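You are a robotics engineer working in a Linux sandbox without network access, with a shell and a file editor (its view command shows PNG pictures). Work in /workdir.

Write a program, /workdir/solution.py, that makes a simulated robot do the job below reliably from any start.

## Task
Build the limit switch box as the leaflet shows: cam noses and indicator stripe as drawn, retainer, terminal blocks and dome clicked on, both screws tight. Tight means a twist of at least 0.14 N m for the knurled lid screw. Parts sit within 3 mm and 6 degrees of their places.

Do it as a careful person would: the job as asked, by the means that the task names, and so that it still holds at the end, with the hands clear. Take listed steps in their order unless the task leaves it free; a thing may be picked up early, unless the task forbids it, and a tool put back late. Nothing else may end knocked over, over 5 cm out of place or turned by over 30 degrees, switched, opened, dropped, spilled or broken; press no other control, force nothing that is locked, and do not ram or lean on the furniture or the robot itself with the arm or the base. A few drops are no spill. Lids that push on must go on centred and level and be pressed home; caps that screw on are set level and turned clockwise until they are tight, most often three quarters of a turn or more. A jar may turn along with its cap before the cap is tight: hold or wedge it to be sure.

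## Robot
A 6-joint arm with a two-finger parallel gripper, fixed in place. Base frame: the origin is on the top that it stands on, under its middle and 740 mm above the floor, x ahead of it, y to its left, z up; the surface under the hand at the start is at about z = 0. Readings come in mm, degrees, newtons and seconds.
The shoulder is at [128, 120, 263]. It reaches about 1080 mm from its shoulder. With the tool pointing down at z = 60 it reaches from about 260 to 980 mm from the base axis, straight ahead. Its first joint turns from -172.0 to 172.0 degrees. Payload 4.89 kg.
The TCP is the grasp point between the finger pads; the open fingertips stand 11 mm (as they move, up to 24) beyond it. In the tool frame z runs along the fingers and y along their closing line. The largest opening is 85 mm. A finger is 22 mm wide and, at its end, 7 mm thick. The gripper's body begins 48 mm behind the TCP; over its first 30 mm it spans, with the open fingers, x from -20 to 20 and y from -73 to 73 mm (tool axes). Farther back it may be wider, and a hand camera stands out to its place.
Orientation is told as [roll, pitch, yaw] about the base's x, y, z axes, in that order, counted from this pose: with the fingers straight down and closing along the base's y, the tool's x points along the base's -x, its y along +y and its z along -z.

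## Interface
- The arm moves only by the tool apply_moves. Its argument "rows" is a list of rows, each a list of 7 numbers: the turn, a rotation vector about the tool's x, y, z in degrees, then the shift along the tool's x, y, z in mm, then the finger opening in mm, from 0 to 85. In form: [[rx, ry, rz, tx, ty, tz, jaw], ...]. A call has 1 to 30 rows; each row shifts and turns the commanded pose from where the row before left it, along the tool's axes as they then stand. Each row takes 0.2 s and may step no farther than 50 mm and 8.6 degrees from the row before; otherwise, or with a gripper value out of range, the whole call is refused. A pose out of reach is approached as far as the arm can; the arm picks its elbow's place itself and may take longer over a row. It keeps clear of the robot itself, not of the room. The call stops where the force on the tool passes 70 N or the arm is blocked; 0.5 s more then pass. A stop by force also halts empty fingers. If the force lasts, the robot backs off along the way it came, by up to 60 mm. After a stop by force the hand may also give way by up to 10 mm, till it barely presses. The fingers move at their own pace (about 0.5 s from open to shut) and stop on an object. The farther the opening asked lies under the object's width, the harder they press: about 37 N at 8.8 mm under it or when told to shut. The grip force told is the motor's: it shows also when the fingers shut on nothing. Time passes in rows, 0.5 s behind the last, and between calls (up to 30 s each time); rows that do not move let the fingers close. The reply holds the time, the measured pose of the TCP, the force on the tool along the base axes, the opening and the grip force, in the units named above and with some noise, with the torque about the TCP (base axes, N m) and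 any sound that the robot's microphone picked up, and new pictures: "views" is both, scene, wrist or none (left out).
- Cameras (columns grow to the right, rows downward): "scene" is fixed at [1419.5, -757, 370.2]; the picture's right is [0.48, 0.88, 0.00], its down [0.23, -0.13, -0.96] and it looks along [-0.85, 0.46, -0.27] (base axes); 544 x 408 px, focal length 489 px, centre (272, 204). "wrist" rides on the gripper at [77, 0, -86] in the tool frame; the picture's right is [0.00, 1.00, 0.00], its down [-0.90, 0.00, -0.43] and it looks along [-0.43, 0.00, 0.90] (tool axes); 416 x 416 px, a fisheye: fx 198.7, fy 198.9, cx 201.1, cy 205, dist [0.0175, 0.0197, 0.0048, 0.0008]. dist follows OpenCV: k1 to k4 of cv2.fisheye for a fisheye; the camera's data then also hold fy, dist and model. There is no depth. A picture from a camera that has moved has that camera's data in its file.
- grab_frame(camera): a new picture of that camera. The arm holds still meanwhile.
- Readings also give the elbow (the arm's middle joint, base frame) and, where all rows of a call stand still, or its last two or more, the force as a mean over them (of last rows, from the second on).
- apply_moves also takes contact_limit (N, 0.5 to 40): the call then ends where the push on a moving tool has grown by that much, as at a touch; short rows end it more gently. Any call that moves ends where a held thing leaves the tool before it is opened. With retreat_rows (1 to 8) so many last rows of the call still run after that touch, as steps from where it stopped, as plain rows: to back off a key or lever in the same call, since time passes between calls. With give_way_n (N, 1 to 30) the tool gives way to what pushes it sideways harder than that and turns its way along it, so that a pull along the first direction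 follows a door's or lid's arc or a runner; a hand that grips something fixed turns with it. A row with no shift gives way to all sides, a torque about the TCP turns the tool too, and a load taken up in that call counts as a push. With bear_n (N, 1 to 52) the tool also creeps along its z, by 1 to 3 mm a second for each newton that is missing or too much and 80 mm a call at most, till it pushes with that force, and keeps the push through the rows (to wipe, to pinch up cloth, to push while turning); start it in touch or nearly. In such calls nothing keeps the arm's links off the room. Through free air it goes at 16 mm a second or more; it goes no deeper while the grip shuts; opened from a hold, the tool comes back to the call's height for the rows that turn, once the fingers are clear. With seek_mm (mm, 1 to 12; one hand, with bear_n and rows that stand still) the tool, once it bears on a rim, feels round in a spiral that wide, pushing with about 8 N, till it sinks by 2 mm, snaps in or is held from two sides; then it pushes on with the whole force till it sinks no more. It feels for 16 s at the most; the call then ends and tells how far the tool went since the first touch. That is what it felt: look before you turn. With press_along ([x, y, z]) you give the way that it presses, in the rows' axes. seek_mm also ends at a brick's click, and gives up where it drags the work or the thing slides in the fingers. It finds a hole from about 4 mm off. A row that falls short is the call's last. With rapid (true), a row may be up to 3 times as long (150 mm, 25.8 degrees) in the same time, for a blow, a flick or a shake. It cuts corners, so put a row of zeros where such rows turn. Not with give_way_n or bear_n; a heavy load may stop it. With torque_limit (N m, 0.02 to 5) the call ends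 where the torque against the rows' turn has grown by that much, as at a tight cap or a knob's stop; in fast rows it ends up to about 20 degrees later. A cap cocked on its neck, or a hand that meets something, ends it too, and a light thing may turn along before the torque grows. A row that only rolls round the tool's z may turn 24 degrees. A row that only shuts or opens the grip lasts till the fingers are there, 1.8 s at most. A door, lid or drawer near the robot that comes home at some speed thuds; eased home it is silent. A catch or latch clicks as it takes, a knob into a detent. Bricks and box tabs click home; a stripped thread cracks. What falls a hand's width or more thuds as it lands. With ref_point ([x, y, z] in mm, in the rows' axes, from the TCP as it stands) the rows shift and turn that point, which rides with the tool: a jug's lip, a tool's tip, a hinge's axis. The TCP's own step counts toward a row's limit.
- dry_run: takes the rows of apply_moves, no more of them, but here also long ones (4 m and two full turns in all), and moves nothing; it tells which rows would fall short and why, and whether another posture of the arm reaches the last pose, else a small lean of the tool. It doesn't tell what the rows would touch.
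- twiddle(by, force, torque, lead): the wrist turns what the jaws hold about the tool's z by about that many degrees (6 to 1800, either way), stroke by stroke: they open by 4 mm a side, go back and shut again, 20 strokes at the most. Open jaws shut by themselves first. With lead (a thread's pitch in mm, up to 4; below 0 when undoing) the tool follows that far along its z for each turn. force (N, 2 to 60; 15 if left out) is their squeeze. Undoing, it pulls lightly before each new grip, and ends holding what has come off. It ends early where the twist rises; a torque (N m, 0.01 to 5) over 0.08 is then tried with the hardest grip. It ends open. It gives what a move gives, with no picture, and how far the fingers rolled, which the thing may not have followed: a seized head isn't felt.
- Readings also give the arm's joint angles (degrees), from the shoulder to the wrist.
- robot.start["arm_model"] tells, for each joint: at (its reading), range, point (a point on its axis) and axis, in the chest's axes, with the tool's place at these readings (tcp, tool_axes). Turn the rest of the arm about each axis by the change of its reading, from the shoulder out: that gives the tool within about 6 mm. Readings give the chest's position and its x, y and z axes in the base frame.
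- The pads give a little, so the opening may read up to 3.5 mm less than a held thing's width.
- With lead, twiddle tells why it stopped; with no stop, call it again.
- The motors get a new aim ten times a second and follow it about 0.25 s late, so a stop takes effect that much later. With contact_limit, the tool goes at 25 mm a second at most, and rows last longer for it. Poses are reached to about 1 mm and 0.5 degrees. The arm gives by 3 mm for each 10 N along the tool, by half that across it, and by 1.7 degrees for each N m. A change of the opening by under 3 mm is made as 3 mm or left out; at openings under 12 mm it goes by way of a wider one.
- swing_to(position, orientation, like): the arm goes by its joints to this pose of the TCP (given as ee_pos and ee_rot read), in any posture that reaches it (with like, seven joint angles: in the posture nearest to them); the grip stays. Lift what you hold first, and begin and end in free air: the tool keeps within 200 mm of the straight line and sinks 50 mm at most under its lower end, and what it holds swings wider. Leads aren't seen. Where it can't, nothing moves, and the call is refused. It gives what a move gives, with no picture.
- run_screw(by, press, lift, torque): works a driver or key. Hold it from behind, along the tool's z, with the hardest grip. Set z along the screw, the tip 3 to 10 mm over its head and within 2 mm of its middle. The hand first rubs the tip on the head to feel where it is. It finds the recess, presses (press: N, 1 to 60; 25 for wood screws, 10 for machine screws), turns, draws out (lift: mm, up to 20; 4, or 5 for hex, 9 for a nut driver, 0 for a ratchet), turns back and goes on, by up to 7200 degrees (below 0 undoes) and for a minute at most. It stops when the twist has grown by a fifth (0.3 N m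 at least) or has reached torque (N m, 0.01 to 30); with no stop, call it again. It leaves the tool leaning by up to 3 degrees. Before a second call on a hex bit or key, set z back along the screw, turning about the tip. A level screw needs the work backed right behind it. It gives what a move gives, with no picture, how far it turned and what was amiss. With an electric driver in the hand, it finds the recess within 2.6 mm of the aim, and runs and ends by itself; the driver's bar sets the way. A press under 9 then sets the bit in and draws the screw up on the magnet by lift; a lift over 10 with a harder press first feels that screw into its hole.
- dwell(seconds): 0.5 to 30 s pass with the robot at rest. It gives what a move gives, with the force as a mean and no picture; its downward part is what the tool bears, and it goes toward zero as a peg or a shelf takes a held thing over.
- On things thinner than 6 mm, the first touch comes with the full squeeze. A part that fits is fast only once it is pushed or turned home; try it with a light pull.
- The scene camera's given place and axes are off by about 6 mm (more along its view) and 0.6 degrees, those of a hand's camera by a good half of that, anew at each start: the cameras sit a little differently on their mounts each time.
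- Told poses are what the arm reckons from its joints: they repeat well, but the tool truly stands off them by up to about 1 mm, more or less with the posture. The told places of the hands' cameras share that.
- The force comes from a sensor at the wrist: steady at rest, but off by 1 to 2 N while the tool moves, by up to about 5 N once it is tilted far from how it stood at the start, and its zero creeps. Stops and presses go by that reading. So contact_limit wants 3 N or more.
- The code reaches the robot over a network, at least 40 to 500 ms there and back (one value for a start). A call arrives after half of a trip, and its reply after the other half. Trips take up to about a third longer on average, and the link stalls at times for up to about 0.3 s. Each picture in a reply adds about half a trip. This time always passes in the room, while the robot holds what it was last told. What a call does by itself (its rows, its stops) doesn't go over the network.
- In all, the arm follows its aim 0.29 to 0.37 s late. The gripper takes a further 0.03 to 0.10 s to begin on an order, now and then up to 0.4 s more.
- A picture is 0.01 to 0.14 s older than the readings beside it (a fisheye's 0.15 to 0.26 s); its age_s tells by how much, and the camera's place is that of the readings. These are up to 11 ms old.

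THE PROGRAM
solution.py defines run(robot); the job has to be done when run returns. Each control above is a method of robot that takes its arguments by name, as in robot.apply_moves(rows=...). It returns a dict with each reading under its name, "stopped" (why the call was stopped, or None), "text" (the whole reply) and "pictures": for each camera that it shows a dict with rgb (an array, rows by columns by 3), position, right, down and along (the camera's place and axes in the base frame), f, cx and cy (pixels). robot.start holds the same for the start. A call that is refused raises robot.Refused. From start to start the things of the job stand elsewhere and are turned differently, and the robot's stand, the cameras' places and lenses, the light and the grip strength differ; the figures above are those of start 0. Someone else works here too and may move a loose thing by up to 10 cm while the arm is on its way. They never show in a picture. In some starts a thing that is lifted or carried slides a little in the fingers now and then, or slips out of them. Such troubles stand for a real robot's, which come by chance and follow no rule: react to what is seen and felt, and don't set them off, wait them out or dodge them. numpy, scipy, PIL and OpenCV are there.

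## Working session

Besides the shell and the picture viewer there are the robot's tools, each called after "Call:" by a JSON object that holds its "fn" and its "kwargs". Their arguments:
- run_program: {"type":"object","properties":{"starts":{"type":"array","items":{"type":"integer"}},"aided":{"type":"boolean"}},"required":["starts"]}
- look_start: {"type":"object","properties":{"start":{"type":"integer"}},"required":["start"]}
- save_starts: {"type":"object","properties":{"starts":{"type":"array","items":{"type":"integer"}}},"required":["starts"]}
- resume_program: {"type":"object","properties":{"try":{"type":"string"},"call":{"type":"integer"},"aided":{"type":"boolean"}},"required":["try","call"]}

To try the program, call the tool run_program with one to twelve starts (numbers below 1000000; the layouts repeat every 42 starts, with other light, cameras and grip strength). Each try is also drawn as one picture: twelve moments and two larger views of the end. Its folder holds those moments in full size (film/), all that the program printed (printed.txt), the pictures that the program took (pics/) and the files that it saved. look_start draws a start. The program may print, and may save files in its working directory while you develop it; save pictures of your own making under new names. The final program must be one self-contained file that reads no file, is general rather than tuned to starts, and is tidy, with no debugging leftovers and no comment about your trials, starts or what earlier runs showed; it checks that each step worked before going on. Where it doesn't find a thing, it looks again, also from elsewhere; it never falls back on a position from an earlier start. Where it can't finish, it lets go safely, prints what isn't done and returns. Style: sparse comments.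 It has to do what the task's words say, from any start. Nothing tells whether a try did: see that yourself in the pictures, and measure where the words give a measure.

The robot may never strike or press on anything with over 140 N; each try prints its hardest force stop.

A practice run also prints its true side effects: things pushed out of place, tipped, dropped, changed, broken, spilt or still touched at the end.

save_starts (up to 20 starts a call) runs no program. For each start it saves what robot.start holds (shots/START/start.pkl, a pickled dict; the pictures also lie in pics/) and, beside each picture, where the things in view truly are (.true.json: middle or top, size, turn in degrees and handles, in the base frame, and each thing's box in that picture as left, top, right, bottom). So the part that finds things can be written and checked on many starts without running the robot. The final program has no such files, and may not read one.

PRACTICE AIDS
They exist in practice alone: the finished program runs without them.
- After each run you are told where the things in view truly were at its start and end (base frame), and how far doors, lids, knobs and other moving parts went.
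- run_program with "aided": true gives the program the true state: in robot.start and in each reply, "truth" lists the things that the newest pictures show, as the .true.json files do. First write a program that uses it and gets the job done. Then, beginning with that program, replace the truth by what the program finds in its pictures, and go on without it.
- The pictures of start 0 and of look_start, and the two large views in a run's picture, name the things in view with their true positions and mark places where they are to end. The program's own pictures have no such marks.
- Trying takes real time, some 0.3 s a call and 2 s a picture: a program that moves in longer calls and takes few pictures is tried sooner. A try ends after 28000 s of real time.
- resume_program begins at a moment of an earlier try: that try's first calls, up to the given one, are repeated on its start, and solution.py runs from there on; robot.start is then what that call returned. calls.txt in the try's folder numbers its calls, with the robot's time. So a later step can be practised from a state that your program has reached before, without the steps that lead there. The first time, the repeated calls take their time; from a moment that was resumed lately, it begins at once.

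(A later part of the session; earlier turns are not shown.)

```bash
cd /workdir && cat src/20_vision.py src/40_find.py
```

```text
# ---------------------------------------------------------------- pictures

def sample(image, pixels):
    """The image's values at pixel places, zero outside it."""
    places = pixels.reshape(-1, 2).astype(np.float32)
    width = min(len(places), 4096)
    grid = np.resize(places, (-(-len(places) // width), width, 2))
    values = cv2.remap(image, grid, None, cv2.INTER_LINEAR).reshape(-1, *image.shape[2:])
    return values[:len(places)].reshape(pixels.shape[:-1] + image.shape[2:])


def widened(image, cells):
    return cv2.dilate(image, cv2.getStructuringElement(cv2.MORPH_ELLIPSE, (2 * cells + 1,) * 2))


class View:
    """A fisheye picture, the hand's pose when it was taken, and the camera's true seat on its mount."""

    def __init__(self, picture, tool, opening, mount):
        self.rgb = picture["rgb"].astype(np.float32)
        self.smooth = cv2.GaussianBlur(self.rgb, (0, 0), 0.7)
        self.focal = np.array([picture["f"], picture["fy"]])
        self.centre = np.array([picture["cx"], picture["cy"]])
        self.dist = np.r_[1, picture["dist"]][::-1]
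        self.tool, self.opening, self.mount = tool, opening, mount

    @property
    def pose(self):
        return self.tool @ CAMERA @ self.mount

    @property
    def eye(self):
        return self.pose[:3, 3]

    def pixels(self, local):
        radius = np.maximum(np.hypot(local[..., 0], local[..., 1]), 1e-6)
        angle = np.arctan2(radius, local[..., 2])
        scale = np.minimum(angle * np.polyval(self.dist, angle * angle), 3) / radius
        return self.centre + self.focal * local[..., :2] * scale[..., None]

    def project(self, points):
        return self.pixels(carry(inv(self.pose), points))

    def inside(self, pixels, margin=5):
        height, width = self.rgb.shape[:2]
        return ((pixels > margin).all(-1) & (pixels < [width - margin, height - margin]).all(-1)
                & (np.linalg.norm(pixels - self.centre, axis=-1) < 1.11 * self.focal[0] - margin))

    def silhouette(self, shape, pose, margin=0):
        mask = np.zeros(self.rgb.shape[:2], np.uint8)
        for corners in shape.corners:
            low, high = np.split(corners, 2)
            points = np.vstack([corners, (low + high) / 2, (corners + np.roll(corners, 1, 0)) / 2])
            local = carry(inv(self.pose) @ pose, points)
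            if local[:, 2].max() > 0:
                local[:, 2] = np.maximum(local[:, 2], 1)
                cv2.fillConvexPoly(mask, np.round(hull(self.pixels(local))).astype(np.int32), 1)
        return widened(mask, margin) > 0

    def ball(self, centre, radius):
        mask = np.zeros(self.rgb.shape[:2], np.uint8)
        local = carry(inv(self.pose), centre)
        size = self.focal[0] * np.arcsin(min(1, radius / np.linalg.norm(local)))
        return cv2.circle(mask, np.round(self.pixels(local)).astype(int).tolist(), int(size), 1, -1)

    def would_show(self, tool, points):
        """Which points a picture with the hand at this other pose would show."""
        pixels = self.pixels(carry(inv(tool @ CAMERA @ self.mount), points))
        return sample(self.clear.astype(np.float32), pixels) > 0.99

    def clear(self):
        """The pixels that show the room and not the hand."""
        rows, columns = np.indices(self.rgb.shape[:2])
        hand = self.silhouette(hand_shape(self.opening), self.tool, 9)
        return self.inside(np.dstack([columns, rows]), 3) & ~hand & (rows < self.centre[1] + 110)

    def tensor(self):
        gx, gy = (cv2.Sobel(self.smooth, cv2.CV_32F, *d, scale=0.125) for d in ((1, 0), (0, 1)))
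        xx, yy, xy = (gx * gx).sum(2), (gy * gy).sum(2), (gx * gy).sum(2)
        return np.dstack([xx - yy, 2 * xy]) / (np.sqrt((xx + yy) * (xx + yy + 15 ** 2)) + 4)[..., None]

    def contour(self, shape, pose, screens=()):
        """The model's visible edges: world points, pixels, pixel normals and weights."""
        screens = [*screens, (hand_shape(self.opening), self.tool)]
        local, along, weight, outline = shape.edges(pose, self.eye, screens)
        points = carry(pose, local)
        pixels = self.project(points)
        step = self.project(carry(pose, local + along)) - pixels
        normals = unit(step) @ np.array([[0.0, 1.0], [-1.0, 0.0]])
        size = np.linalg.norm(step, axis=1)
        keep = self.inside(pixels) & (size > 40 / np.linalg.norm(points - self.eye, axis=1))
        # A crease that nearly coincides with an outline can't be told from it.
        inner, outer = np.flatnonzero(keep & ~outline), np.flatnonzero(keep & outline)
        if len(inner) and len(outer):
            delta = pixels[outer][None] - pixels[inner][:, None]
            across = np.abs((delta * normals[inner][:, None]).sum(2))
            near = (across < 2.5) & ((delta ** 2).sum(2) < 9 + (shape.spacing * size[inner, None] / 2) ** 2)
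            keep[inner[(near & (np.abs(normals[inner] @ normals[outer].T) > 0.9)).any(1)]] = False
        return points[keep], pixels[keep], normals[keep], weight[keep]

    def seek(self, pixels, normals, reach):
        """Offsets along the normals to the likeliest picture edges, and how plain those edges are."""
        steps = np.arange(-reach - 1, reach + 1.01, 0.5)
        line = pixels[:, None] + normals[:, None] * steps[:, None]
        side = normals[:, None, ::-1] * [1, -1]
        colours = sample(self.smooth, np.stack([line - side, line, line + side])).mean(0)
        slope = np.linalg.norm(colours[:, 2:] - colours[:, :-2], axis=2)
        mid = slope[:, 1:-1]
        peak = (mid >= slope[:, :-2]) & (mid > slope[:, 2:])
        rank = peak * np.sqrt(mid) * np.exp(-(steps[2:-2] / reach) ** 2)
        i, row = rank.argmax(1), np.arange(len(pixels))
        a, b, c = slope[row, i], slope[row, i + 1], slope[row, i + 2]
        offset = steps[i + 2] + 0.25 * (a - c) / np.minimum(a - 2 * b + c, -1e-6)
        found = peak[row, i]
        return np.where(found, offset, 0), found * b ** 2 / (b ** 2 + 15 ** 2)

    def flow(self, points, normals, pivot):
        """How pixels move along their normals as the points shift (mm) or turn (degrees) about the pivot."""
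        base = self.project(points)
        shift = np.stack([((self.project(points + 0.01 * e) - base) * normals).sum(1) for e in np.eye(3)], 1) * 100
        return np.c_[shift, np.radians(np.cross(points - pivot, shift))]

    def agreement(self, pixels, normals):
        """How strongly the picture changes across these normals, less how it changes along them."""
        field = sample(self.tensor, pixels)
        return (field[..., 0] * (normals[:, 0] ** 2 - normals[:, 1] ** 2)
                + field[..., 1] * 2 * normals[:, 0] * normals[:, 1])


def nudged(pose, step, pivot):
    return frame(pivot + step[:3], step[3:]) @ frame(-pivot) @ pose


def match_score(shape, pose, views, screens=()):
    """The share of the model's visible edges that the pictures show, from 0 to 1."""
    total = count = 0.0
    for view in views:
        _, pixels, normals, weight = view.contour(shape, pose, screens)
        if len(pixels):
            offset, plain = view.seek(pixels, normals, 2)
            aligned = np.clip(view.agreement(pixels + normals * offset[:, None], normals) * 4, 0, 1)
            total += (weight * np.sqrt(plain) * aligned * np.exp(-(offset / 1.1) ** 2)).sum()
            count += weight.sum()
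    return total / (count + 5)


def refine(shape, pose, views, spread, screens=(), reaches=(3, 2, 1.5, 1.5), axes=np.eye(3)):
    """Pulls the model onto the pictures' edges. spread: the doubt in mm and degrees about the given axes."""
    basis, prior = np.kron(np.eye(2), axes) * spread, pose
    for reach in reaches:
        pivot = carry(pose, shape.middle)
        rows = []
        for view in views:
            points, pixels, normals, weight = view.contour(shape, pose, screens)
            if len(points):
                offset, plain = view.seek(pixels, normals, reach)
                rows.append(np.c_[view.flow(points, normals, pivot) @ basis, offset, weight * plain])
        if not rows:
            break
        gone = np.r_[pivot - carry(prior, shape.middle), turn_of(pose @ inv(prior))]
        step = robust_step(np.vstack(rows), reach, np.linalg.pinv(basis) @ gone)
        pose = nudged(pose, basis @ step, pivot)
    return pose


def robust_step(rows, reach, gone):
    """Solves rows of [slopes, offset, weight] for a step in units of the prior's spread."""
    slopes, offset, weight = rows[:, :-2], rows[:, -2], rows[:, -1]
    step = np.zeros(slopes.shape[1])
    for _ in range(5):
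        trust = weight / (1 + ((offset - slopes @ step) / (0.35 * reach)) ** 2)
        step = np.linalg.solve(slopes.T @ (slopes * trust[:, None]) + np.eye(len(step)),
                               slopes.T @ (trust * offset) - gone)
    return step


def shift_grid(radius, step, a=EX, b=EY):
    line = np.arange(-int(radius / step), int(radius / step) + 1) * step
    grid = np.array([u * a + v * b for u in line for v in line])
    return grid[np.linalg.norm(grid, axis=1) <= radius + 1e-6]


def scan(shape, poses, views, shifts, screens=(), keep=3):
    """The poses, each at its best shift, whose edges agree best with the pictures."""
    found = []
    for pose in poses:
        total, count = np.zeros(len(shifts)), 8.0
        for view in views:
            points, pixels, normals, weight = view.contour(shape, pose, screens)
            some = slice(None, None, 1 + len(points) // 160)
            points, pixels, normals, weight = points[some], pixels[some], normals[some], weight[some]
            if len(points):
                slopes = np.stack([view.project(points + e) - pixels for e in np.eye(3)])
                total += view.agreement(pixels + np.tensordot(shifts, slopes, 1), normals) @ weight
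                count += weight.sum()
        best = total.argmax()
        found.append((total[best] / count, frame(shifts[best]) @ pose))
    return [pose for _, pose in sorted(found, key=lambda item: -item[0])[:keep]]


ON_TABLE, NEAR_TABLE = np.array([3, 3, 0.5, 0, 0, 10]), np.array([3, 3, 1, 0, 0, 10])


def locate(shape, poses, views, radius, screens=(), spread=ON_TABLE, keep=3):
    """The best fit near any of the poses, and its score."""
    step = min(np.linalg.norm(view.eye - poses[0][:3, 3]) for view in views) / 160
    starts = scan(shape, poses, views, shift_grid(radius, max(step, radius / 22)), screens, keep)
    fits = [refine(shape, pose, views, spread, screens) for pose in starts]
    return max(((pose, match_score(shape, pose, views, screens)) for pose in fits), key=lambda fit: fit[1])


def calibrate_roughly(shape, pose, views):
    """Shifts the camera's seat so that the thing stands on the table, and at one place, in all views."""
    guesses = [pose @ flat(z=z, yaw=yaw) for z in (-7, 0, 7) for yaw in (0, 180)]
    fits = [locate(shape, guesses, [view], 18, spread=np.array([3, 3, 4, 0, 0, 5])) for view in views]
    slopes = np.vstack([np.c_[np.eye(3, 2), -view.pose[:3, :3]] for view in views])
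    seen = np.concatenate([fit[:3, 3] for fit, _ in fits])
    trust = np.repeat([score ** 3 for _, score in fits], 3)
    x, y, *shift = np.linalg.lstsq(slopes * trust[:, None], seen * trust, rcond=None)[0]
    views[0].mount[:3, 3] += shift
    return flat(x, y, 0, yaw_of(max(fits, key=lambda fit: fit[1])[0]))


def calibrate(shape, pose, views):
    """Finds the camera's seat on its mount together with the pose of a fixed thing seen from many sides."""
    spread = np.array([3, 3, 0.3, 0.05, 0.05, 3, 4, 4, 4, 0.4, 0.4, 0.4])
    pose, mount = calibrate_roughly(shape, pose, views), views[0].mount
    for reach in (3, 3, 2, 2, 1.5, 1.5):
        pivot, rows = carry(pose, shape.middle), []
        for view in views:
            points, pixels, normals, weight = view.contour(shape, pose)
            offset, plain = view.seek(pixels, normals, reach)
            seat = -view.flow(points, normals, view.eye) @ np.kron(np.eye(2), view.pose[:3, :3])
            rows.append(np.c_[np.c_[view.flow(points, normals, pivot), seat] * spread, offset, weight * plain])
        gone = np.r_[0, 0, pose[2, 3], turn_of(pose @ flat(yaw=-yaw_of(pose)))[:2], 0, mount[:3, 3], turn_of(mount)]
        step = robust_step(np.vstack(rows), reach, gone / spread) * spread
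        pose = nudged(pose, step[:6], pivot)
        mount[:] = mount @ frame(step[6:9], step[9:])
    return pose


# ---------------------------------------------------------------- finding the large things

def tones(rgb):
    """Lightness, and how much greener and bluer than red a colour is, on a log scale."""
    red, green, blue = np.moveaxis(np.log(rgb + 14), -1, 0)
    return np.stack([(red + green + blue) / 3, green - red, blue - red], -1)


def table_tint(views):
    """The table's colour under this light: it is the bluest large thing in view."""
    seen = np.vstack([tones(cv2.blur(view.rgb, (5, 5)))[view.clear & (view.rgb.max(2) < 253)] for view in views])
    seen = seen[(seen[:, 0] > 4.3) & (seen[:, 2] > seen[:, 1] + 0.03)]
    return np.median(seen[seen[:, 2] > 0.7 * np.percentile(seen[:, 2], 85)], axis=0) * [0, 1, 1]


def open_view(view, things=()):
    """The pixels in which neither the robot nor any of these things hides the table."""
    hidden = view.silhouette(ROBOT_BODY, np.eye(4), 2).astype(np.uint8)
    for link, radius in zip(posture(view.tool[None])[3][0, :17], LINK_RADII):
        hidden |= view.ball(link, radius + 15)
    for shape, pose in things:
        hidden |= view.silhouette(shape, pose, 2)
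    return view.clear & (hidden == 0)


def blueness(colours, tint):
    """1 where the tones are the table's, 0 where they are not."""
    _, green, blue = np.moveaxis(colours - tint, -1, 0)
    return np.clip(np.minimum((blue + 0.6 * tint[2]) / 0.06, (0.2 - np.abs(green)) / 0.05), 0, 1)


def paleness(view, tint):
    """1 where the picture is white or grey, -1 where it shows the table, and a little under 0 for other colours."""
    colours = tones(view.smooth)
    light, green, blue = np.moveaxis(colours - tint, -1, 0)
    pale = np.min([(-0.2 - blue) / 0.06, (0.4 * blue - green) / 0.04, (blue + 0.75) / 0.1, light / 0.2 - 20], axis=0)
    return np.clip(pale, -0.2 - 0.8 * blueness(colours, tint), 1).astype(np.float32)


def leaflet_scores(guesses, views, maps, margin):
    """For rows of x, y and yaw: how pale the pictures are within the leaflet's outline and not around it."""
    across, up = np.linspace(-210 + margin, 210 - margin, 5), np.linspace(margin, 305 - margin, 4)
    within = np.vstack([carry(BOARD, [(x, y, 0) for x in across for y in up]), [(x, 190 - margin, 0) for x in across]])
    rim = [(x, 305 + margin, 0) for x in across] + [(s * (210 + margin), y, 0) for s in (1, -1) for y in up]
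    around = np.vstack([carry(BOARD, rim), [(x, y, 0) for x in across for y in (-margin, 190 + margin)]])
    points = np.vstack([within, around])
    sign = np.repeat([1, -1], [len(within), len(around)])
    poses = np.tile(np.eye(4), (len(guesses), 1, 1))
    poses[:, :3, :3] = Rotation.from_rotvec(guesses[:, 2:] * EZ, degrees=True).as_matrix()
    poses[:, :2, 3] = guesses[:, :2]
    world = points @ poses[:, :3, :3].transpose(0, 2, 1) + poses[:, None, :3, 3]
    total = 0
    for view, pale in zip(views, maps):
        values = sample(pale, view.project(world)) * sign
        # The foot hides the surroundings of the board, and the board those of the foot.
        eye = ((view.eye - poses[:, :3, 3])[:, None] @ poses[:, :3, :3])
        hidden = np.zeros(values.shape, bool)
        for plane, depth in ((BOARD, 305), (np.eye(4), 190)):
            start, end = carry(inv(plane), eye), carry(inv(plane), points)
            hit = start + (end - start) * (start[..., 2:] / (start[..., 2:] - end[:, 2:] + 1e-6))
            hidden |= (np.abs(hit[..., 0]) < 210) & (np.abs(hit[..., 1] - depth / 2) < depth / 2)
        total += (values * ((sign > 0) | ~hidden)).sum(1)
    return total


def best_apart(guesses, scores, count, spacing):
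    """The best rows of x, y and yaw that differ from each other by the spacing."""
    chosen, left = [], guesses[np.argsort(-scores)]
    while len(left) and len(chosen) < count:
        chosen.append(left[0])
        left = left[(np.abs(np.c_[left[:, :2] - left[0, :2], wrap(left[:, 2] - left[0, 2])]) > spacing).any(1)]
    return np.array(chosen)


def find_leaflet(views, tint):
    """The leaflet's pose, and a score that is over 0.5 where it is plain to see."""
    pale = [paleness(view, tint) * open_view(view) for view in views]
    guesses = np.array(list(itertools.product(range(100, 1000, 45), range(-900, 800, 45), range(0, 360, 15))), float)
    step = np.array([45, 45, 15])
    for blur, margin, count in ((6, 45, 24), (4, 25, 10), (2, 12, 5), (1, 6, 3)):
        maps = [cv2.GaussianBlur(image, (0, 0), blur) for image in pale]
        chosen = best_apart(guesses, leaflet_scores(guesses, views, maps, margin), count, step * 1.5)
        step = step / 2.5
        guesses = (chosen[:, None] + np.array(list(itertools.product(range(-3, 4), repeat=3))) * step).reshape(-1, 3)
    # Seen along its board, it looks much like itself turned round.
    turned = [[*carry(flat(x, y, 0, yaw), (0, 195, 0))[:2], yaw + 180] for x, y, yaw in chosen]
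    chosen, fits = np.vstack([chosen, turned]), []
    for (x, y, yaw), fill in zip(chosen, leaflet_scores(chosen, views, maps, margin) / len(views)):
        pose = refine(LEAFLET, flat(x, y, 0, yaw), views, np.array([10, 10, 0.1, 0, 0, 3]), reaches=(5, 4, 3, 2, 2))
        fits.append((pose, match_score(LEAFLET, pose, views) * np.clip(fill / 12, 0, 1)))
    return max(fits, key=lambda fit: fit[1])


# ---------------------------------------------------------------- the table seen from above

GROUND_CELL = 2.5
GROUND = np.dstack(np.meshgrid(np.arange(-100, 1200, GROUND_CELL), np.arange(-1100, 900, GROUND_CELL), 6.0))


def sight(eye, points):
    """How well a camera shows these places on the table: 1 when straight down from 400 mm."""
    distance = np.linalg.norm(eye - points, axis=-1)
    steep = (eye[2] - points[..., 2]) / distance
    return np.minimum((steep * 400 / distance) ** 2, 1.5) * (steep > 0.5)


def from_above(views, images, things):
    """The mean of the views' images at each place of the table, and how well that place was seen."""
    total, seen = 0, np.zeros(GROUND.shape[:2])
    for view, image in zip(views, images):
        pixels = view.project(GROUND)
        weight = sight(view.eye, GROUND) * (sample(open_view(view, things).astype(np.float32), pixels) > 0.99)
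        total = total + sample(image.astype(np.float32), pixels).reshape(*weight.shape, -1) * weight[..., None]
        seen += weight
    return total / (seen[..., None] + 0.01), seen


def patches(mask):
    count, labels = cv2.connectedComponents(mask.astype(np.uint8))
    return [labels == label for label in range(1, count)]


def pale_patches(views, tint, things):
    """The poses of large, pale, oblong patches, with x along their length."""
    pale = from_above(views, [paleness(view, tint) for view in views], things)[0][..., 0]
    found = []
    for patch in patches(cv2.morphologyEx((pale > 0.4).astype(np.uint8), cv2.MORPH_OPEN, np.ones((7, 7)))):
        middle, size, angle = cv2.minAreaRect(GROUND[patch][:, :2].astype(np.float32))
        rim = pale[(widened(patch.astype(np.uint8), 12) > 0) & ~patch]
        if 100 < max(size) < 230 and 22 < min(size) < 150 and (rim < -0.5).mean() > 0.15:
            found.append(flat(*middle, 0, angle + 90 * (size[1] > size[0])))
    return found


def contrast(view, tint, things):
    """Per pixel: the tones less those of the surroundings, how far they stand out, and whether that is the table."""
    size = int(8000 / view.eye[2]) * 2 + 1
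    shown = open_view(view, things)[..., None].astype(np.float32)
    spread = cv2.blur(np.dstack([view.rgb * shown, shown]), (2 * size,) * 2)
    filled = np.where(shown > 0, view.rgb, spread[..., :3] / (spread[..., 3:] + 1e-4))
    ground = tones(cv2.medianBlur(filled.astype(np.uint8), size).astype(np.float32))
    difference = tones(view.smooth) - ground
    light, green, blue = np.moveaxis(difference, -1, 0)
    size = np.linalg.norm([np.maximum(2.5 * light, -light), 6 * green, 6 * blue], axis=0)
    # Shadows and the fixture's plate are darker than the table, and as blue or a little bluer.
    size[(light < -0.15) & (np.abs(green - 0.03) < 0.09) & (np.abs(blue - 0.1) < 0.13)] = 0
    return np.dstack([difference, np.minimum(size, 1), blueness(ground, tint)])


def small_spots(views, tint, things):
    """The outline and colour of each small thing on the table, and how well each place was seen."""
    image, seen = from_above(views, [contrast(view, tint, things) for view in views], things)
    found = []
    for patch in patches(cv2.morphologyEx((image[..., 3] > 0.62).astype(np.uint8), cv2.MORPH_OPEN, np.ones((3, 3)))):
        if 18 < patch.sum() < 1200 and image[patch, 4].mean() > 0.5:
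            outline, difference = hull(GROUND[patch][:, :2]), image[patch, :3]
            size = np.linalg.norm(difference, axis=1)
            colour = difference[size > np.percentile(size, 60)].mean(0)
            if np.ptp(outline, axis=0).max() < 170 and (np.linalg.norm(colour[1:]) > 0.18 or colour[0] < -0.5):
                found.append((outline, colour))
    return found, seen


def colour_of(shape, pose, views):
    """The tones of a thing in close pictures, less those of the table around it."""
    differences = []
    for view in views:
        mask = view.silhouette(shape, pose).astype(np.uint8)
        within = (cv2.erode(mask, np.ones((3, 3))) > 0) & view.clear
        around = (widened(mask, 28) > widened(mask, 14)) & view.clear
        if within.any() and around.any():
            colours = tones(view.smooth)
            ground = colours[around]
            ground = np.median(ground[ground[:, 2] >= np.median(ground[:, 2])], axis=0)
            differences.append(np.median(colours[within], axis=0) - ground)
    return np.mean(differences, axis=0) if differences else np.zeros(3)


FREE = np.array([2, 2, 3, 5, 5, 5])


def best_lie(kind, place, radius, views, screens):
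    """How a part of this kind would lie near this place to look like the pictures, and how well it would."""
    fits = []
    for rank, turn in enumerate(kind.rests):
        poses = [frame(place) @ pose for pose in kind.resting(turn)]
        pose, score = locate(kind.shape, poses, views, radius, screens, keep=4)
        fits.append((pose, score - 0.03 * (rank > 0)))
    pose, score = max(fits, key=lambda fit: fit[1])
    # It may lie askew on something else.
    askew = refine(kind.shape, pose, views, FREE, screens, reaches=(5, 4, 3, 2, 1.5))
    askew_score = match_score(kind.shape, askew, views, screens) - (0.02 if kind is SCREW else 0.12)
    return (askew, askew_score) if askew_score > score else (pose, score)
```

```bash
cd /workdir && cat dev/t_starts.py dev/sub.py dev/brief.sh; ls shots | tr '\n' ' '; python3 dev/t_starts.py | tail -70
```

```text
exec(open('/workdir/dev/lib.py').read())
import re,os
R={}
for f in glob.glob('/workdir/shots/*/start.pkl'):
    S=pickle.load(open(f,'rb'));R[int(f.split('/')[-2])]=(S['ee_pos'],S['ee_rot'])
for f in glob.glob('/workdir/runs/0[23]*/pics/000_wrist.json'):
    n=int(re.search(r'start(\d+)',f).group(1));c=json.load(open(f))
    if n not in R and 'position' in c:
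        T=frame(c['position']);T[:3,:3]=np.column_stack([c[k] for k in ('right','down','along')]);T=T@inv(CAMERA);R[n]=(T[:3,3].round().tolist(),[0,0,0])
rows=[]
for n,(p,r) in R.items():
    ok,first,last,_=posture(pointing_down(p,r[2])[None]);rows.append((round(first[0]),n,n%42,round(np.linalg.norm((p-SHOULDER)[:2])),round(p[2]),round(last[0]),bool(ok[0])))
rows.sort();print(len(rows));print(*rows[:10],sep='\n');print('...');print(*rows[-5:],sep='\n');a=np.array(rows);print('reach',a[:,3].min(),a[:,3].max(),'z',a[:,4].min(),a[:,4].max())
for first in (-105,-100,-95,-90):
    print(first,[bool(posture(pointing_down(around_base(first+np.degrees(np.arcsin(WRIST_SIDE/r)),r,h),first)[None])[0][0]) for r,h in ((520,490),(480,560),(360,600),(650,440))])
def sub(p,*pairs):
    p='/workdir/src/'+p.removesuffix('.py')+'.py';s=open(p).read()
    for a,b in zip(pairs[::2],pairs[1::2]):
        assert s.count(a)==1,(p,a,s.count(a));s=s.replace(a,b)
    open(p,'w').write(s)
def between(p,a,b,new):
    p='/workdir/src/'+p.removesuffix('.py')+'.py';s=open(p).read();i=s.index(a);j=s.index(b,i) if b else len(s);open(p,'w').write(s[:i]+new+s[j:])
#!/bin/bash
# brief.sh RUN [from to]: only the unusual
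awk -v a=${2:-0} -v b=${3:-99999} '{n=($1=="#")?$2:$1} n>=a&&n<=b' /workdir/runs/$1/trace.txt | python3 -c "
import sys,re
for l in sys.stdin:
    l=l.rstrip();w=l.split();show=False
    if l.startswith('#'):
        t=w[2];num=lambda s:[float(x) for x in re.findall(r'-?\d+\.?\d*',s)]
        if t in('MISHAP','drag','TROUBLE','edging','FORCED'): show=True
        elif t=='found': show=float(w[-1])<.45
        elif t=='pre': show=float(w[3])<.4 or max(map(abs,num(l[l.index('['):])))>1.3
        elif t=='hold': v=num(l[l.index('['):]);show=w[3]=='1' and (float(w[4])<.2 or max(map(abs,v[:3]))>1.3 or max(map(abs,v[3:]))>3)
        elif t=='gap': show=float(w[3])>34
        elif t=='inspect': v=num(l[l.index('inspect'):]);show=v[0]<.42 or max(map(abs,v[1:3]))>1.4 or v[3]>5.2
        elif t=='drift': show=float(w[3])<.45
        elif t=='examine': show=max(float(x) for x in re.findall(r' (-?\d\.\d+)\)',l))<.42
    else: show=bool(re.search('leant|thud|crack|out of reach|passed its|REFUSED|stops so|left the|blocked|Error|line ',l));l=re.sub(r' (T|g|r)=(\[[^]]*\]|\S+)','',l)
    if show: print(l[:${W:-190}])
"
0 1 10 11 12 13 14 15 16 17 18 19 2 20 21 22 23 24 25 26 268 27 273 274 28 280 29 3 30 31 310 315 316 32 322 33 34 35 352 357 358 36 364 37 38 39 394 4 40 406 41 42 43 436 44 448 478 490 5 520 562 6 7 8 84 85 9 140
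(-118, 226, 16, 793, 322, -118, False)
(-105, 478, 16, 609, 310, -105, False)
(-101, 209, 41, 429, 342, -101, True)
(-97, 436, 16, 519, 303, -97, True)
(-93, 41, 41, 603, 312, -93, True)
(-91, 206, 38, 464, 368, -91, True)
(-90, 394, 16, 567, 355, -90, True)
(-88, 42, 0, 448, 315, -88, True)
(-88, 58, 16, 428, 347, -88, True)
(-88, 70, 28, 540, 340, -88, True)
...
(31, 21, 21, 488, 357, 31, True)
(32, 63, 21, 475, 364, 32, True)
(42, 64, 22, 409, 342, 42, True)
(47, 52, 10, 598, 280, 47, True)
(56, 357, 21, 546, 288, 56, True)
reach 372 793 z 266 373
-105 [False, False, False, False]
-100 [True, True, False, True]
-95 [True, True, True, True]
-90 [True, True, True, True]
```

```bash
cd /workdir && ls runs | tail -15; head -c 2500 runs/030_start226/trace.txt; echo; head -c 1500 runs/030_start226/calls.txt; cat dev/harness.py | head -120
```

```text
029_start207
029_start208
029_start209
029_start210
029_start211
030_start224
030_start225
030_start226
030_start227
030_start228
030_start229
030_start230
030_start231
030_start232
030_start233
1 apply_m {n:2, j:85} t=1.1 p=[-192.5, -752.0, 399.8] r=[-0.1, 0.1, 0.0] F=[-0.4, 0.2, -0.4] T=[-0.03, -0.06, -0.01] o=85.3 g=0.1 
2 apply_m {n:18, j:85} t=2.1 p=[-189.0, -745.5, 402.1] r=[0.0, 0.1, -3.0] F=[-0.2, 0.1, -0.6] T=[-0.01, -0.03, 0.0] o=85.3 g=0.1 out of reach, approached as far as the arm can: row 1 (row 1: the arm would meet the robot's body; short by 12.0 mm and 5.0 degrees)
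3 pic 0
4 apply_m {n:10, j:85} t=3.2 p=[-189.1, -745.5, 402.1] r=[0.0, 0.1, -3.0] F=[0.2, -0.2, -0.5] T=[0.03, 0.02, -0.02] o=85.3 g=0.2 out of reach, approached as far as the arm can: row 1 (row 1: the arm would meet the robot's body; short by 41.0 mm and 1.0 degrees)
5 pic 1
6 apply_m {n:30, j:85} t=4.3 p=[-189.1, -745.5, 402.1] r=[0.0, 0.1, -3.0] F=[0.0, -0.4, -0.5] T=[0.06, -0.02, -0.02] o=85.3 g=0.1 out of reach, approached as far as the arm can: row 1 (row 1: the arm would meet the robot's body; short by 10.0 mm and 8.0 degrees)
7 pic 2
8 apply_m {n:23, j:85} t=6.5 p=[-189.1, -745.5, 402.2] r=[0.0, 0.1, -3.0] F=[0.0, -0.1, -0.6] T=[0.01, -0.01, 0.0] o=85.3 g=0.1 out of reach, approached as far as the arm can: row 1 (row 1: the arm would meet the robot's body; short by 25.0 mm and 8.0 degrees)
9 pic 3
10 apply_m {n:14, j:85} t=7.6 p=[-189.1, -745.5, 402.1] r=[0.0, 0.1, -3.0] F=[0.0, -0.3, -0.9] T=[0.04, -0.01, -0.01] o=85.3 g=0.0 out of reach, approached as far as the arm can: row 1 (row 1: the arm would meet the robot's body; short by 45.0 mm and 3.0 degrees)
11 pic 4
12 apply_m {n:14, j:85} t=8.7 p=[-189.1, -745.5, 402.1] r=[0.0, 0.1, -3.0] F=[0.0, -0.3, -0.9] T=[0.04, 0.0, -0.02] o=85.3 g=0.1 out of reach, approached as far as the arm can: row 1 (row 1: the arm would meet the robot's body; short by 45.0 mm and 6.0 degrees)
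13 pic 5
14 apply_m {n:14, j:85} t=11.6 p=[-189.1, -745.5, 402.1] r=[0.0, 0.1, -3.0] F=[0.1, -0.2, -0.3] T=[0.02, 0.0, -0.01] o=85.3 g=0.1 out of reach, approached as far as the arm can: row 1 (row 1: the arm would meet the robot's body; short by 45.0 mm and 5.0 degrees)
15 pic 6
16 apply_m {n:25, j:85} t=12.7 p=[-189.1, -745.5, 402.1] r=[0.0, 0.1, -3.0] F=[0.0, -0.2, -0.6] T=[0.02, 0.0, -0.01] o=85.3 g=0.0 out of reach, approached as far as the arm can: row 1 (row 1: the arm would meet the robot's body; short by 23.0 mm and 8.0 degrees)
17 pic 7
18 apply_m {n:30, j:85} t=13.8 p=[-189.1, -745.5, 402.1] r=[0.0, 0.1, -3.0] F=[-0.4, -0.6, -0.7] T=[0.08, -0.06, -0.01] o=85.3 g=0.0 out of reach, approached as far as the arm can: row 1 (row 1: the ar
1 1.1 s apply_moves
2 2.1 s apply_moves
3 2.2 s grab_frame
4 3.2 s apply_moves
5 3.3 s grab_frame
6 4.3 s apply_moves
7 4.4 s grab_frame
8 6.5 s apply_moves
9 6.6 s grab_frame
10 7.6 s apply_moves
11 7.7 s grab_frame
12 8.7 s apply_moves
13 8.8 s grab_frame
14 11.6 s apply_moves
15 11.7 s grab_frame
16 12.7 s apply_moves
17 12.8 s grab_frame
18 13.8 s apply_moves
19 13.9 s grab_frame
20 17.8 s apply_moves


# ---- dev harness
import pickle,base64,time,traceback,zlib
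np.set_printoptions(suppress=True,precision=1,linewidth=250)
TRACE=[];LOG=[];SKETCH=[];NCALL=[0];NOW=[0.0];STOP_AFTER=[99];STATES={}
def _fmt(x):
    if isinstance(x,dict): return '{'+', '.join(f'{k}:{_fmt(v)}' for k,v in x.items())+'}'
    if isinstance(x,tuple): return '('+' '.join(_fmt(v) for v in x)+')'
    return str(x)
def note(*a): TRACE.append(f'# {NCALL[0]} '+' '.join(_fmt(x) for x in a))
def sketch(view,*sets):
    for items in sets:
        P=carry(items[0][1],items[0][0].middle);mm=1.0*np.ptp(items[0][0].points,axis=0).max()+6;n=240
        c=view.project(P[None])[0];s=n/(2*min(208,mm*200/np.linalg.norm(P-view.eye)));M=np.array([[s,0,n/2-s*c[0]],[0,s,n/2-s*c[1]]])
        im=cv2.warpAffine(view.rgb.astype(np.uint8),M,(n,n),flags=cv2.INTER_CUBIC)
        for it in items:
            for p in (view.contour(it[0],it[1],it[2] if len(it)>2 else ())[1]@M[:,:2].T+M[:,2])[::2]: cv2.circle(im,(int(p[0]*8),int(p[1]*8)),6,(255,0,255),-1,cv2.LINE_AA,3)
        SKETCH.append((NCALL[0],cv2.imencode('.jpg',im[...,::-1])[1].tobytes()))
class _Spy:
    def __init__(s,r): s.r=r;s.start=r.start;s.Refused=r.Refused;s.last=None;s.so=[]
    def __getattr__(s,name):
        def call(**k):
            NCALL[0]+=1
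            try: d=getattr(s.r,name)(**k)
            except s.r.Refused as e: TRACE.append(f'{NCALL[0]} {name} REFUSED {e}');raise
            s.last=d
            if name=='grab_frame': TRACE.append(f'{NCALL[0]} pic {len(LOG)}');return d
            o={a:b for a,b in k.items() if a not in('rows','press_along')}
            if 'rows' in k: o['n']=len(k['rows']);o['j']=round(k['rows'][-1][6])
            extra=[l for l in d['text'].split('\n') if not l.startswith(('time_s','ee_','contact_f','mean f','torque:','opening','grasp_f','joint','elbow','chest'))]
            ex=' | '.join(extra).replace("the force on the tool changed by as much as was asked; the commanded pose now lies on the row's line, as far along as the tool got",'touch');so=[x for x in ex.split(' | ') if x.startswith('stops so far')];ex=' | '.join(x for x in ex.split(' | ') if x not in s.so);s.so=so or s.so
            if 'ee_pos' in d: TRACE.append(f"{NCALL[0]} {name[:7]} {_fmt(o)} t={d['time_s']} p={d['ee_pos']} r={d['ee_rot']} F={d.get('mean force',d['contact_force'])} T={d['torque']} o={d['opening']} g={d['grasp_force']} {ex}")
            else: TRACE.append(f'{NCALL[0]} {name} {ex}')
            return d
        return call
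_look=Arm.look
def _logged(self):
    v=_look(self);d=self.robot.last;pic=dict(d['pictures']['wrist']);pic['rgb']=cv2.imencode('.png',pic['rgb'])[1].tobytes() if KEEP_PICS else None
    LOG.append(dict(tag=str(NCALL[0]),pic=pic,tool=v.tool.copy(),opening=self.opening,truth=d.get('truth'),mount=self.mount.copy()));return v
Arm.look=_logged
KEEP_PICS=False
_KINDS={k.name:k for k in (*SMALL_KINDS,LID)}
def _state(b):
    B=b.bench;a=b.arm
    th=[('box' if t is B.box else 'stand' if t is B.stand else t.kind.name if t.kind else t.shape.corners[0][:len(t.shape.corners[0])//2,:2].tolist(),t.pose.tolist(),None if t.colour is None else list(map(float,t.colour)),t.fixed,float(t.score)) for t in B.things]
    return dict(call=NCALL[0],things=th,leaflet=B.leaflet.tolist(),tint=B.tint.tolist(),mount=a.mount.tolist(),offs=np.array(a.camera_offsets[-25:]).tolist(),aim=a.aim.tolist(),jaw=a.jaw,done=b.done,outline=hull(B.places[:,:2]).tolist(),home=b.leaflet_home.tolist(),trail=b.leaflet_trail[:])
class _Halt(BaseException): pass
def checkpoint(b):
    STATES[b.done]=_state(b);note('CHECKPOINT',b.done,'t',b.arm.reply['time_s'],'real',round(time.time()-NOW[0]),'cpu',round(time.process_time()))
    if b.done>=STOP_AFTER[0]: raise _Halt
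def restore(b):
    if not STATE: return
    S=STATE;B=b.bench;a=b.arm;NCALL[0]=S['call'];b.done=S['done'];B.leaflet=np.array(S['leaflet']);B.tint=np.array(S['tint']);a.mount[:]=S['mount'];a.camera_offsets=list(np.array(S['offs']));a.aim=np.array(S['aim']);a.jaw=S['jaw'];b.leaflet_home=np.array(S['home']);b.leaflet_trail=S.get("trail") or [(0,0,0)]+[tuple(S["offset"])]*any(S["offset"])
    for k,p,c,f,sc in S['things']:
        kind=_KINDS.get(k) if isinstance(k,str) else None
        t=Thing(kind.shape if kind else HOUSING if k=='box' else STAND if k=='stand' else Shape().prism(np.array(k),0,24,0),np.array(p),kind,None if c is None else np.array(c),f,sc or (0.5 if kind in (LID,SHAFT) else 0));B.things.append(t)
        if k=='box': B.box=t
        if k=='stand': B.stand=t
    o=np.array(S['outline'],np.float32);P=places_within(B.box.pose,1100,700,15)*[1,1,0];B.places=P[[cv2.pointPolygonTest(o,p[:2].tolist(),True)>-1 for p in P]];B.look()
_explore=Builder.explore
Builder.explore=lambda b: _explore(b) if b.bench.box is None else None
DROPS=None;DROPPED=set()
def maybe_drop(b,step):
    if DROPS is None or b.done in DROPPED: return
    first=zlib.crc32(np.round(b.arm.robot.start['pictures']['scene']['position']).tobytes())%DROPS[1]+DROPS[0]
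    if b.done<first: return
    DROPPED.add(b.done);a=b.arm;j=a.jaw;r=np.random.default_rng(zlib.crc32(a.pose.round().tobytes()))
    off=r.normal(0,DROPS[2],2);a.reach(frame((*off,0))@a.aim);note('FORCED DROP',step.kind.name,off)
    a.grip(b.width+8);a.reach(raised(a.aim,25));a.grip(j);b.check_grip()
_run=run
def run(robot):
    NOW[0]=time.time()
    try: _run(_Spy(robot))
    except _Halt: pass
    except Exception: print(traceback.format_exc()[-1500:]);TRACE.append(traceback.format_exc())
    finally:
        open('trace.txt','w').write('\n'.join(TRACE)+'\n');pickle.dump(dict(log=LOG,sketch=SKETCH,states=STATES),open('log.pkl','wb'))
        print('calls',NCALL[0],'pics',len(LOG),'real',round(time.time()-NOW[0]),'cpu',round(time.process_time()),'done',max(STATES,default=None),'mishaps',sum('MISHAP' in l for l in TRACE))
STATE=None
```

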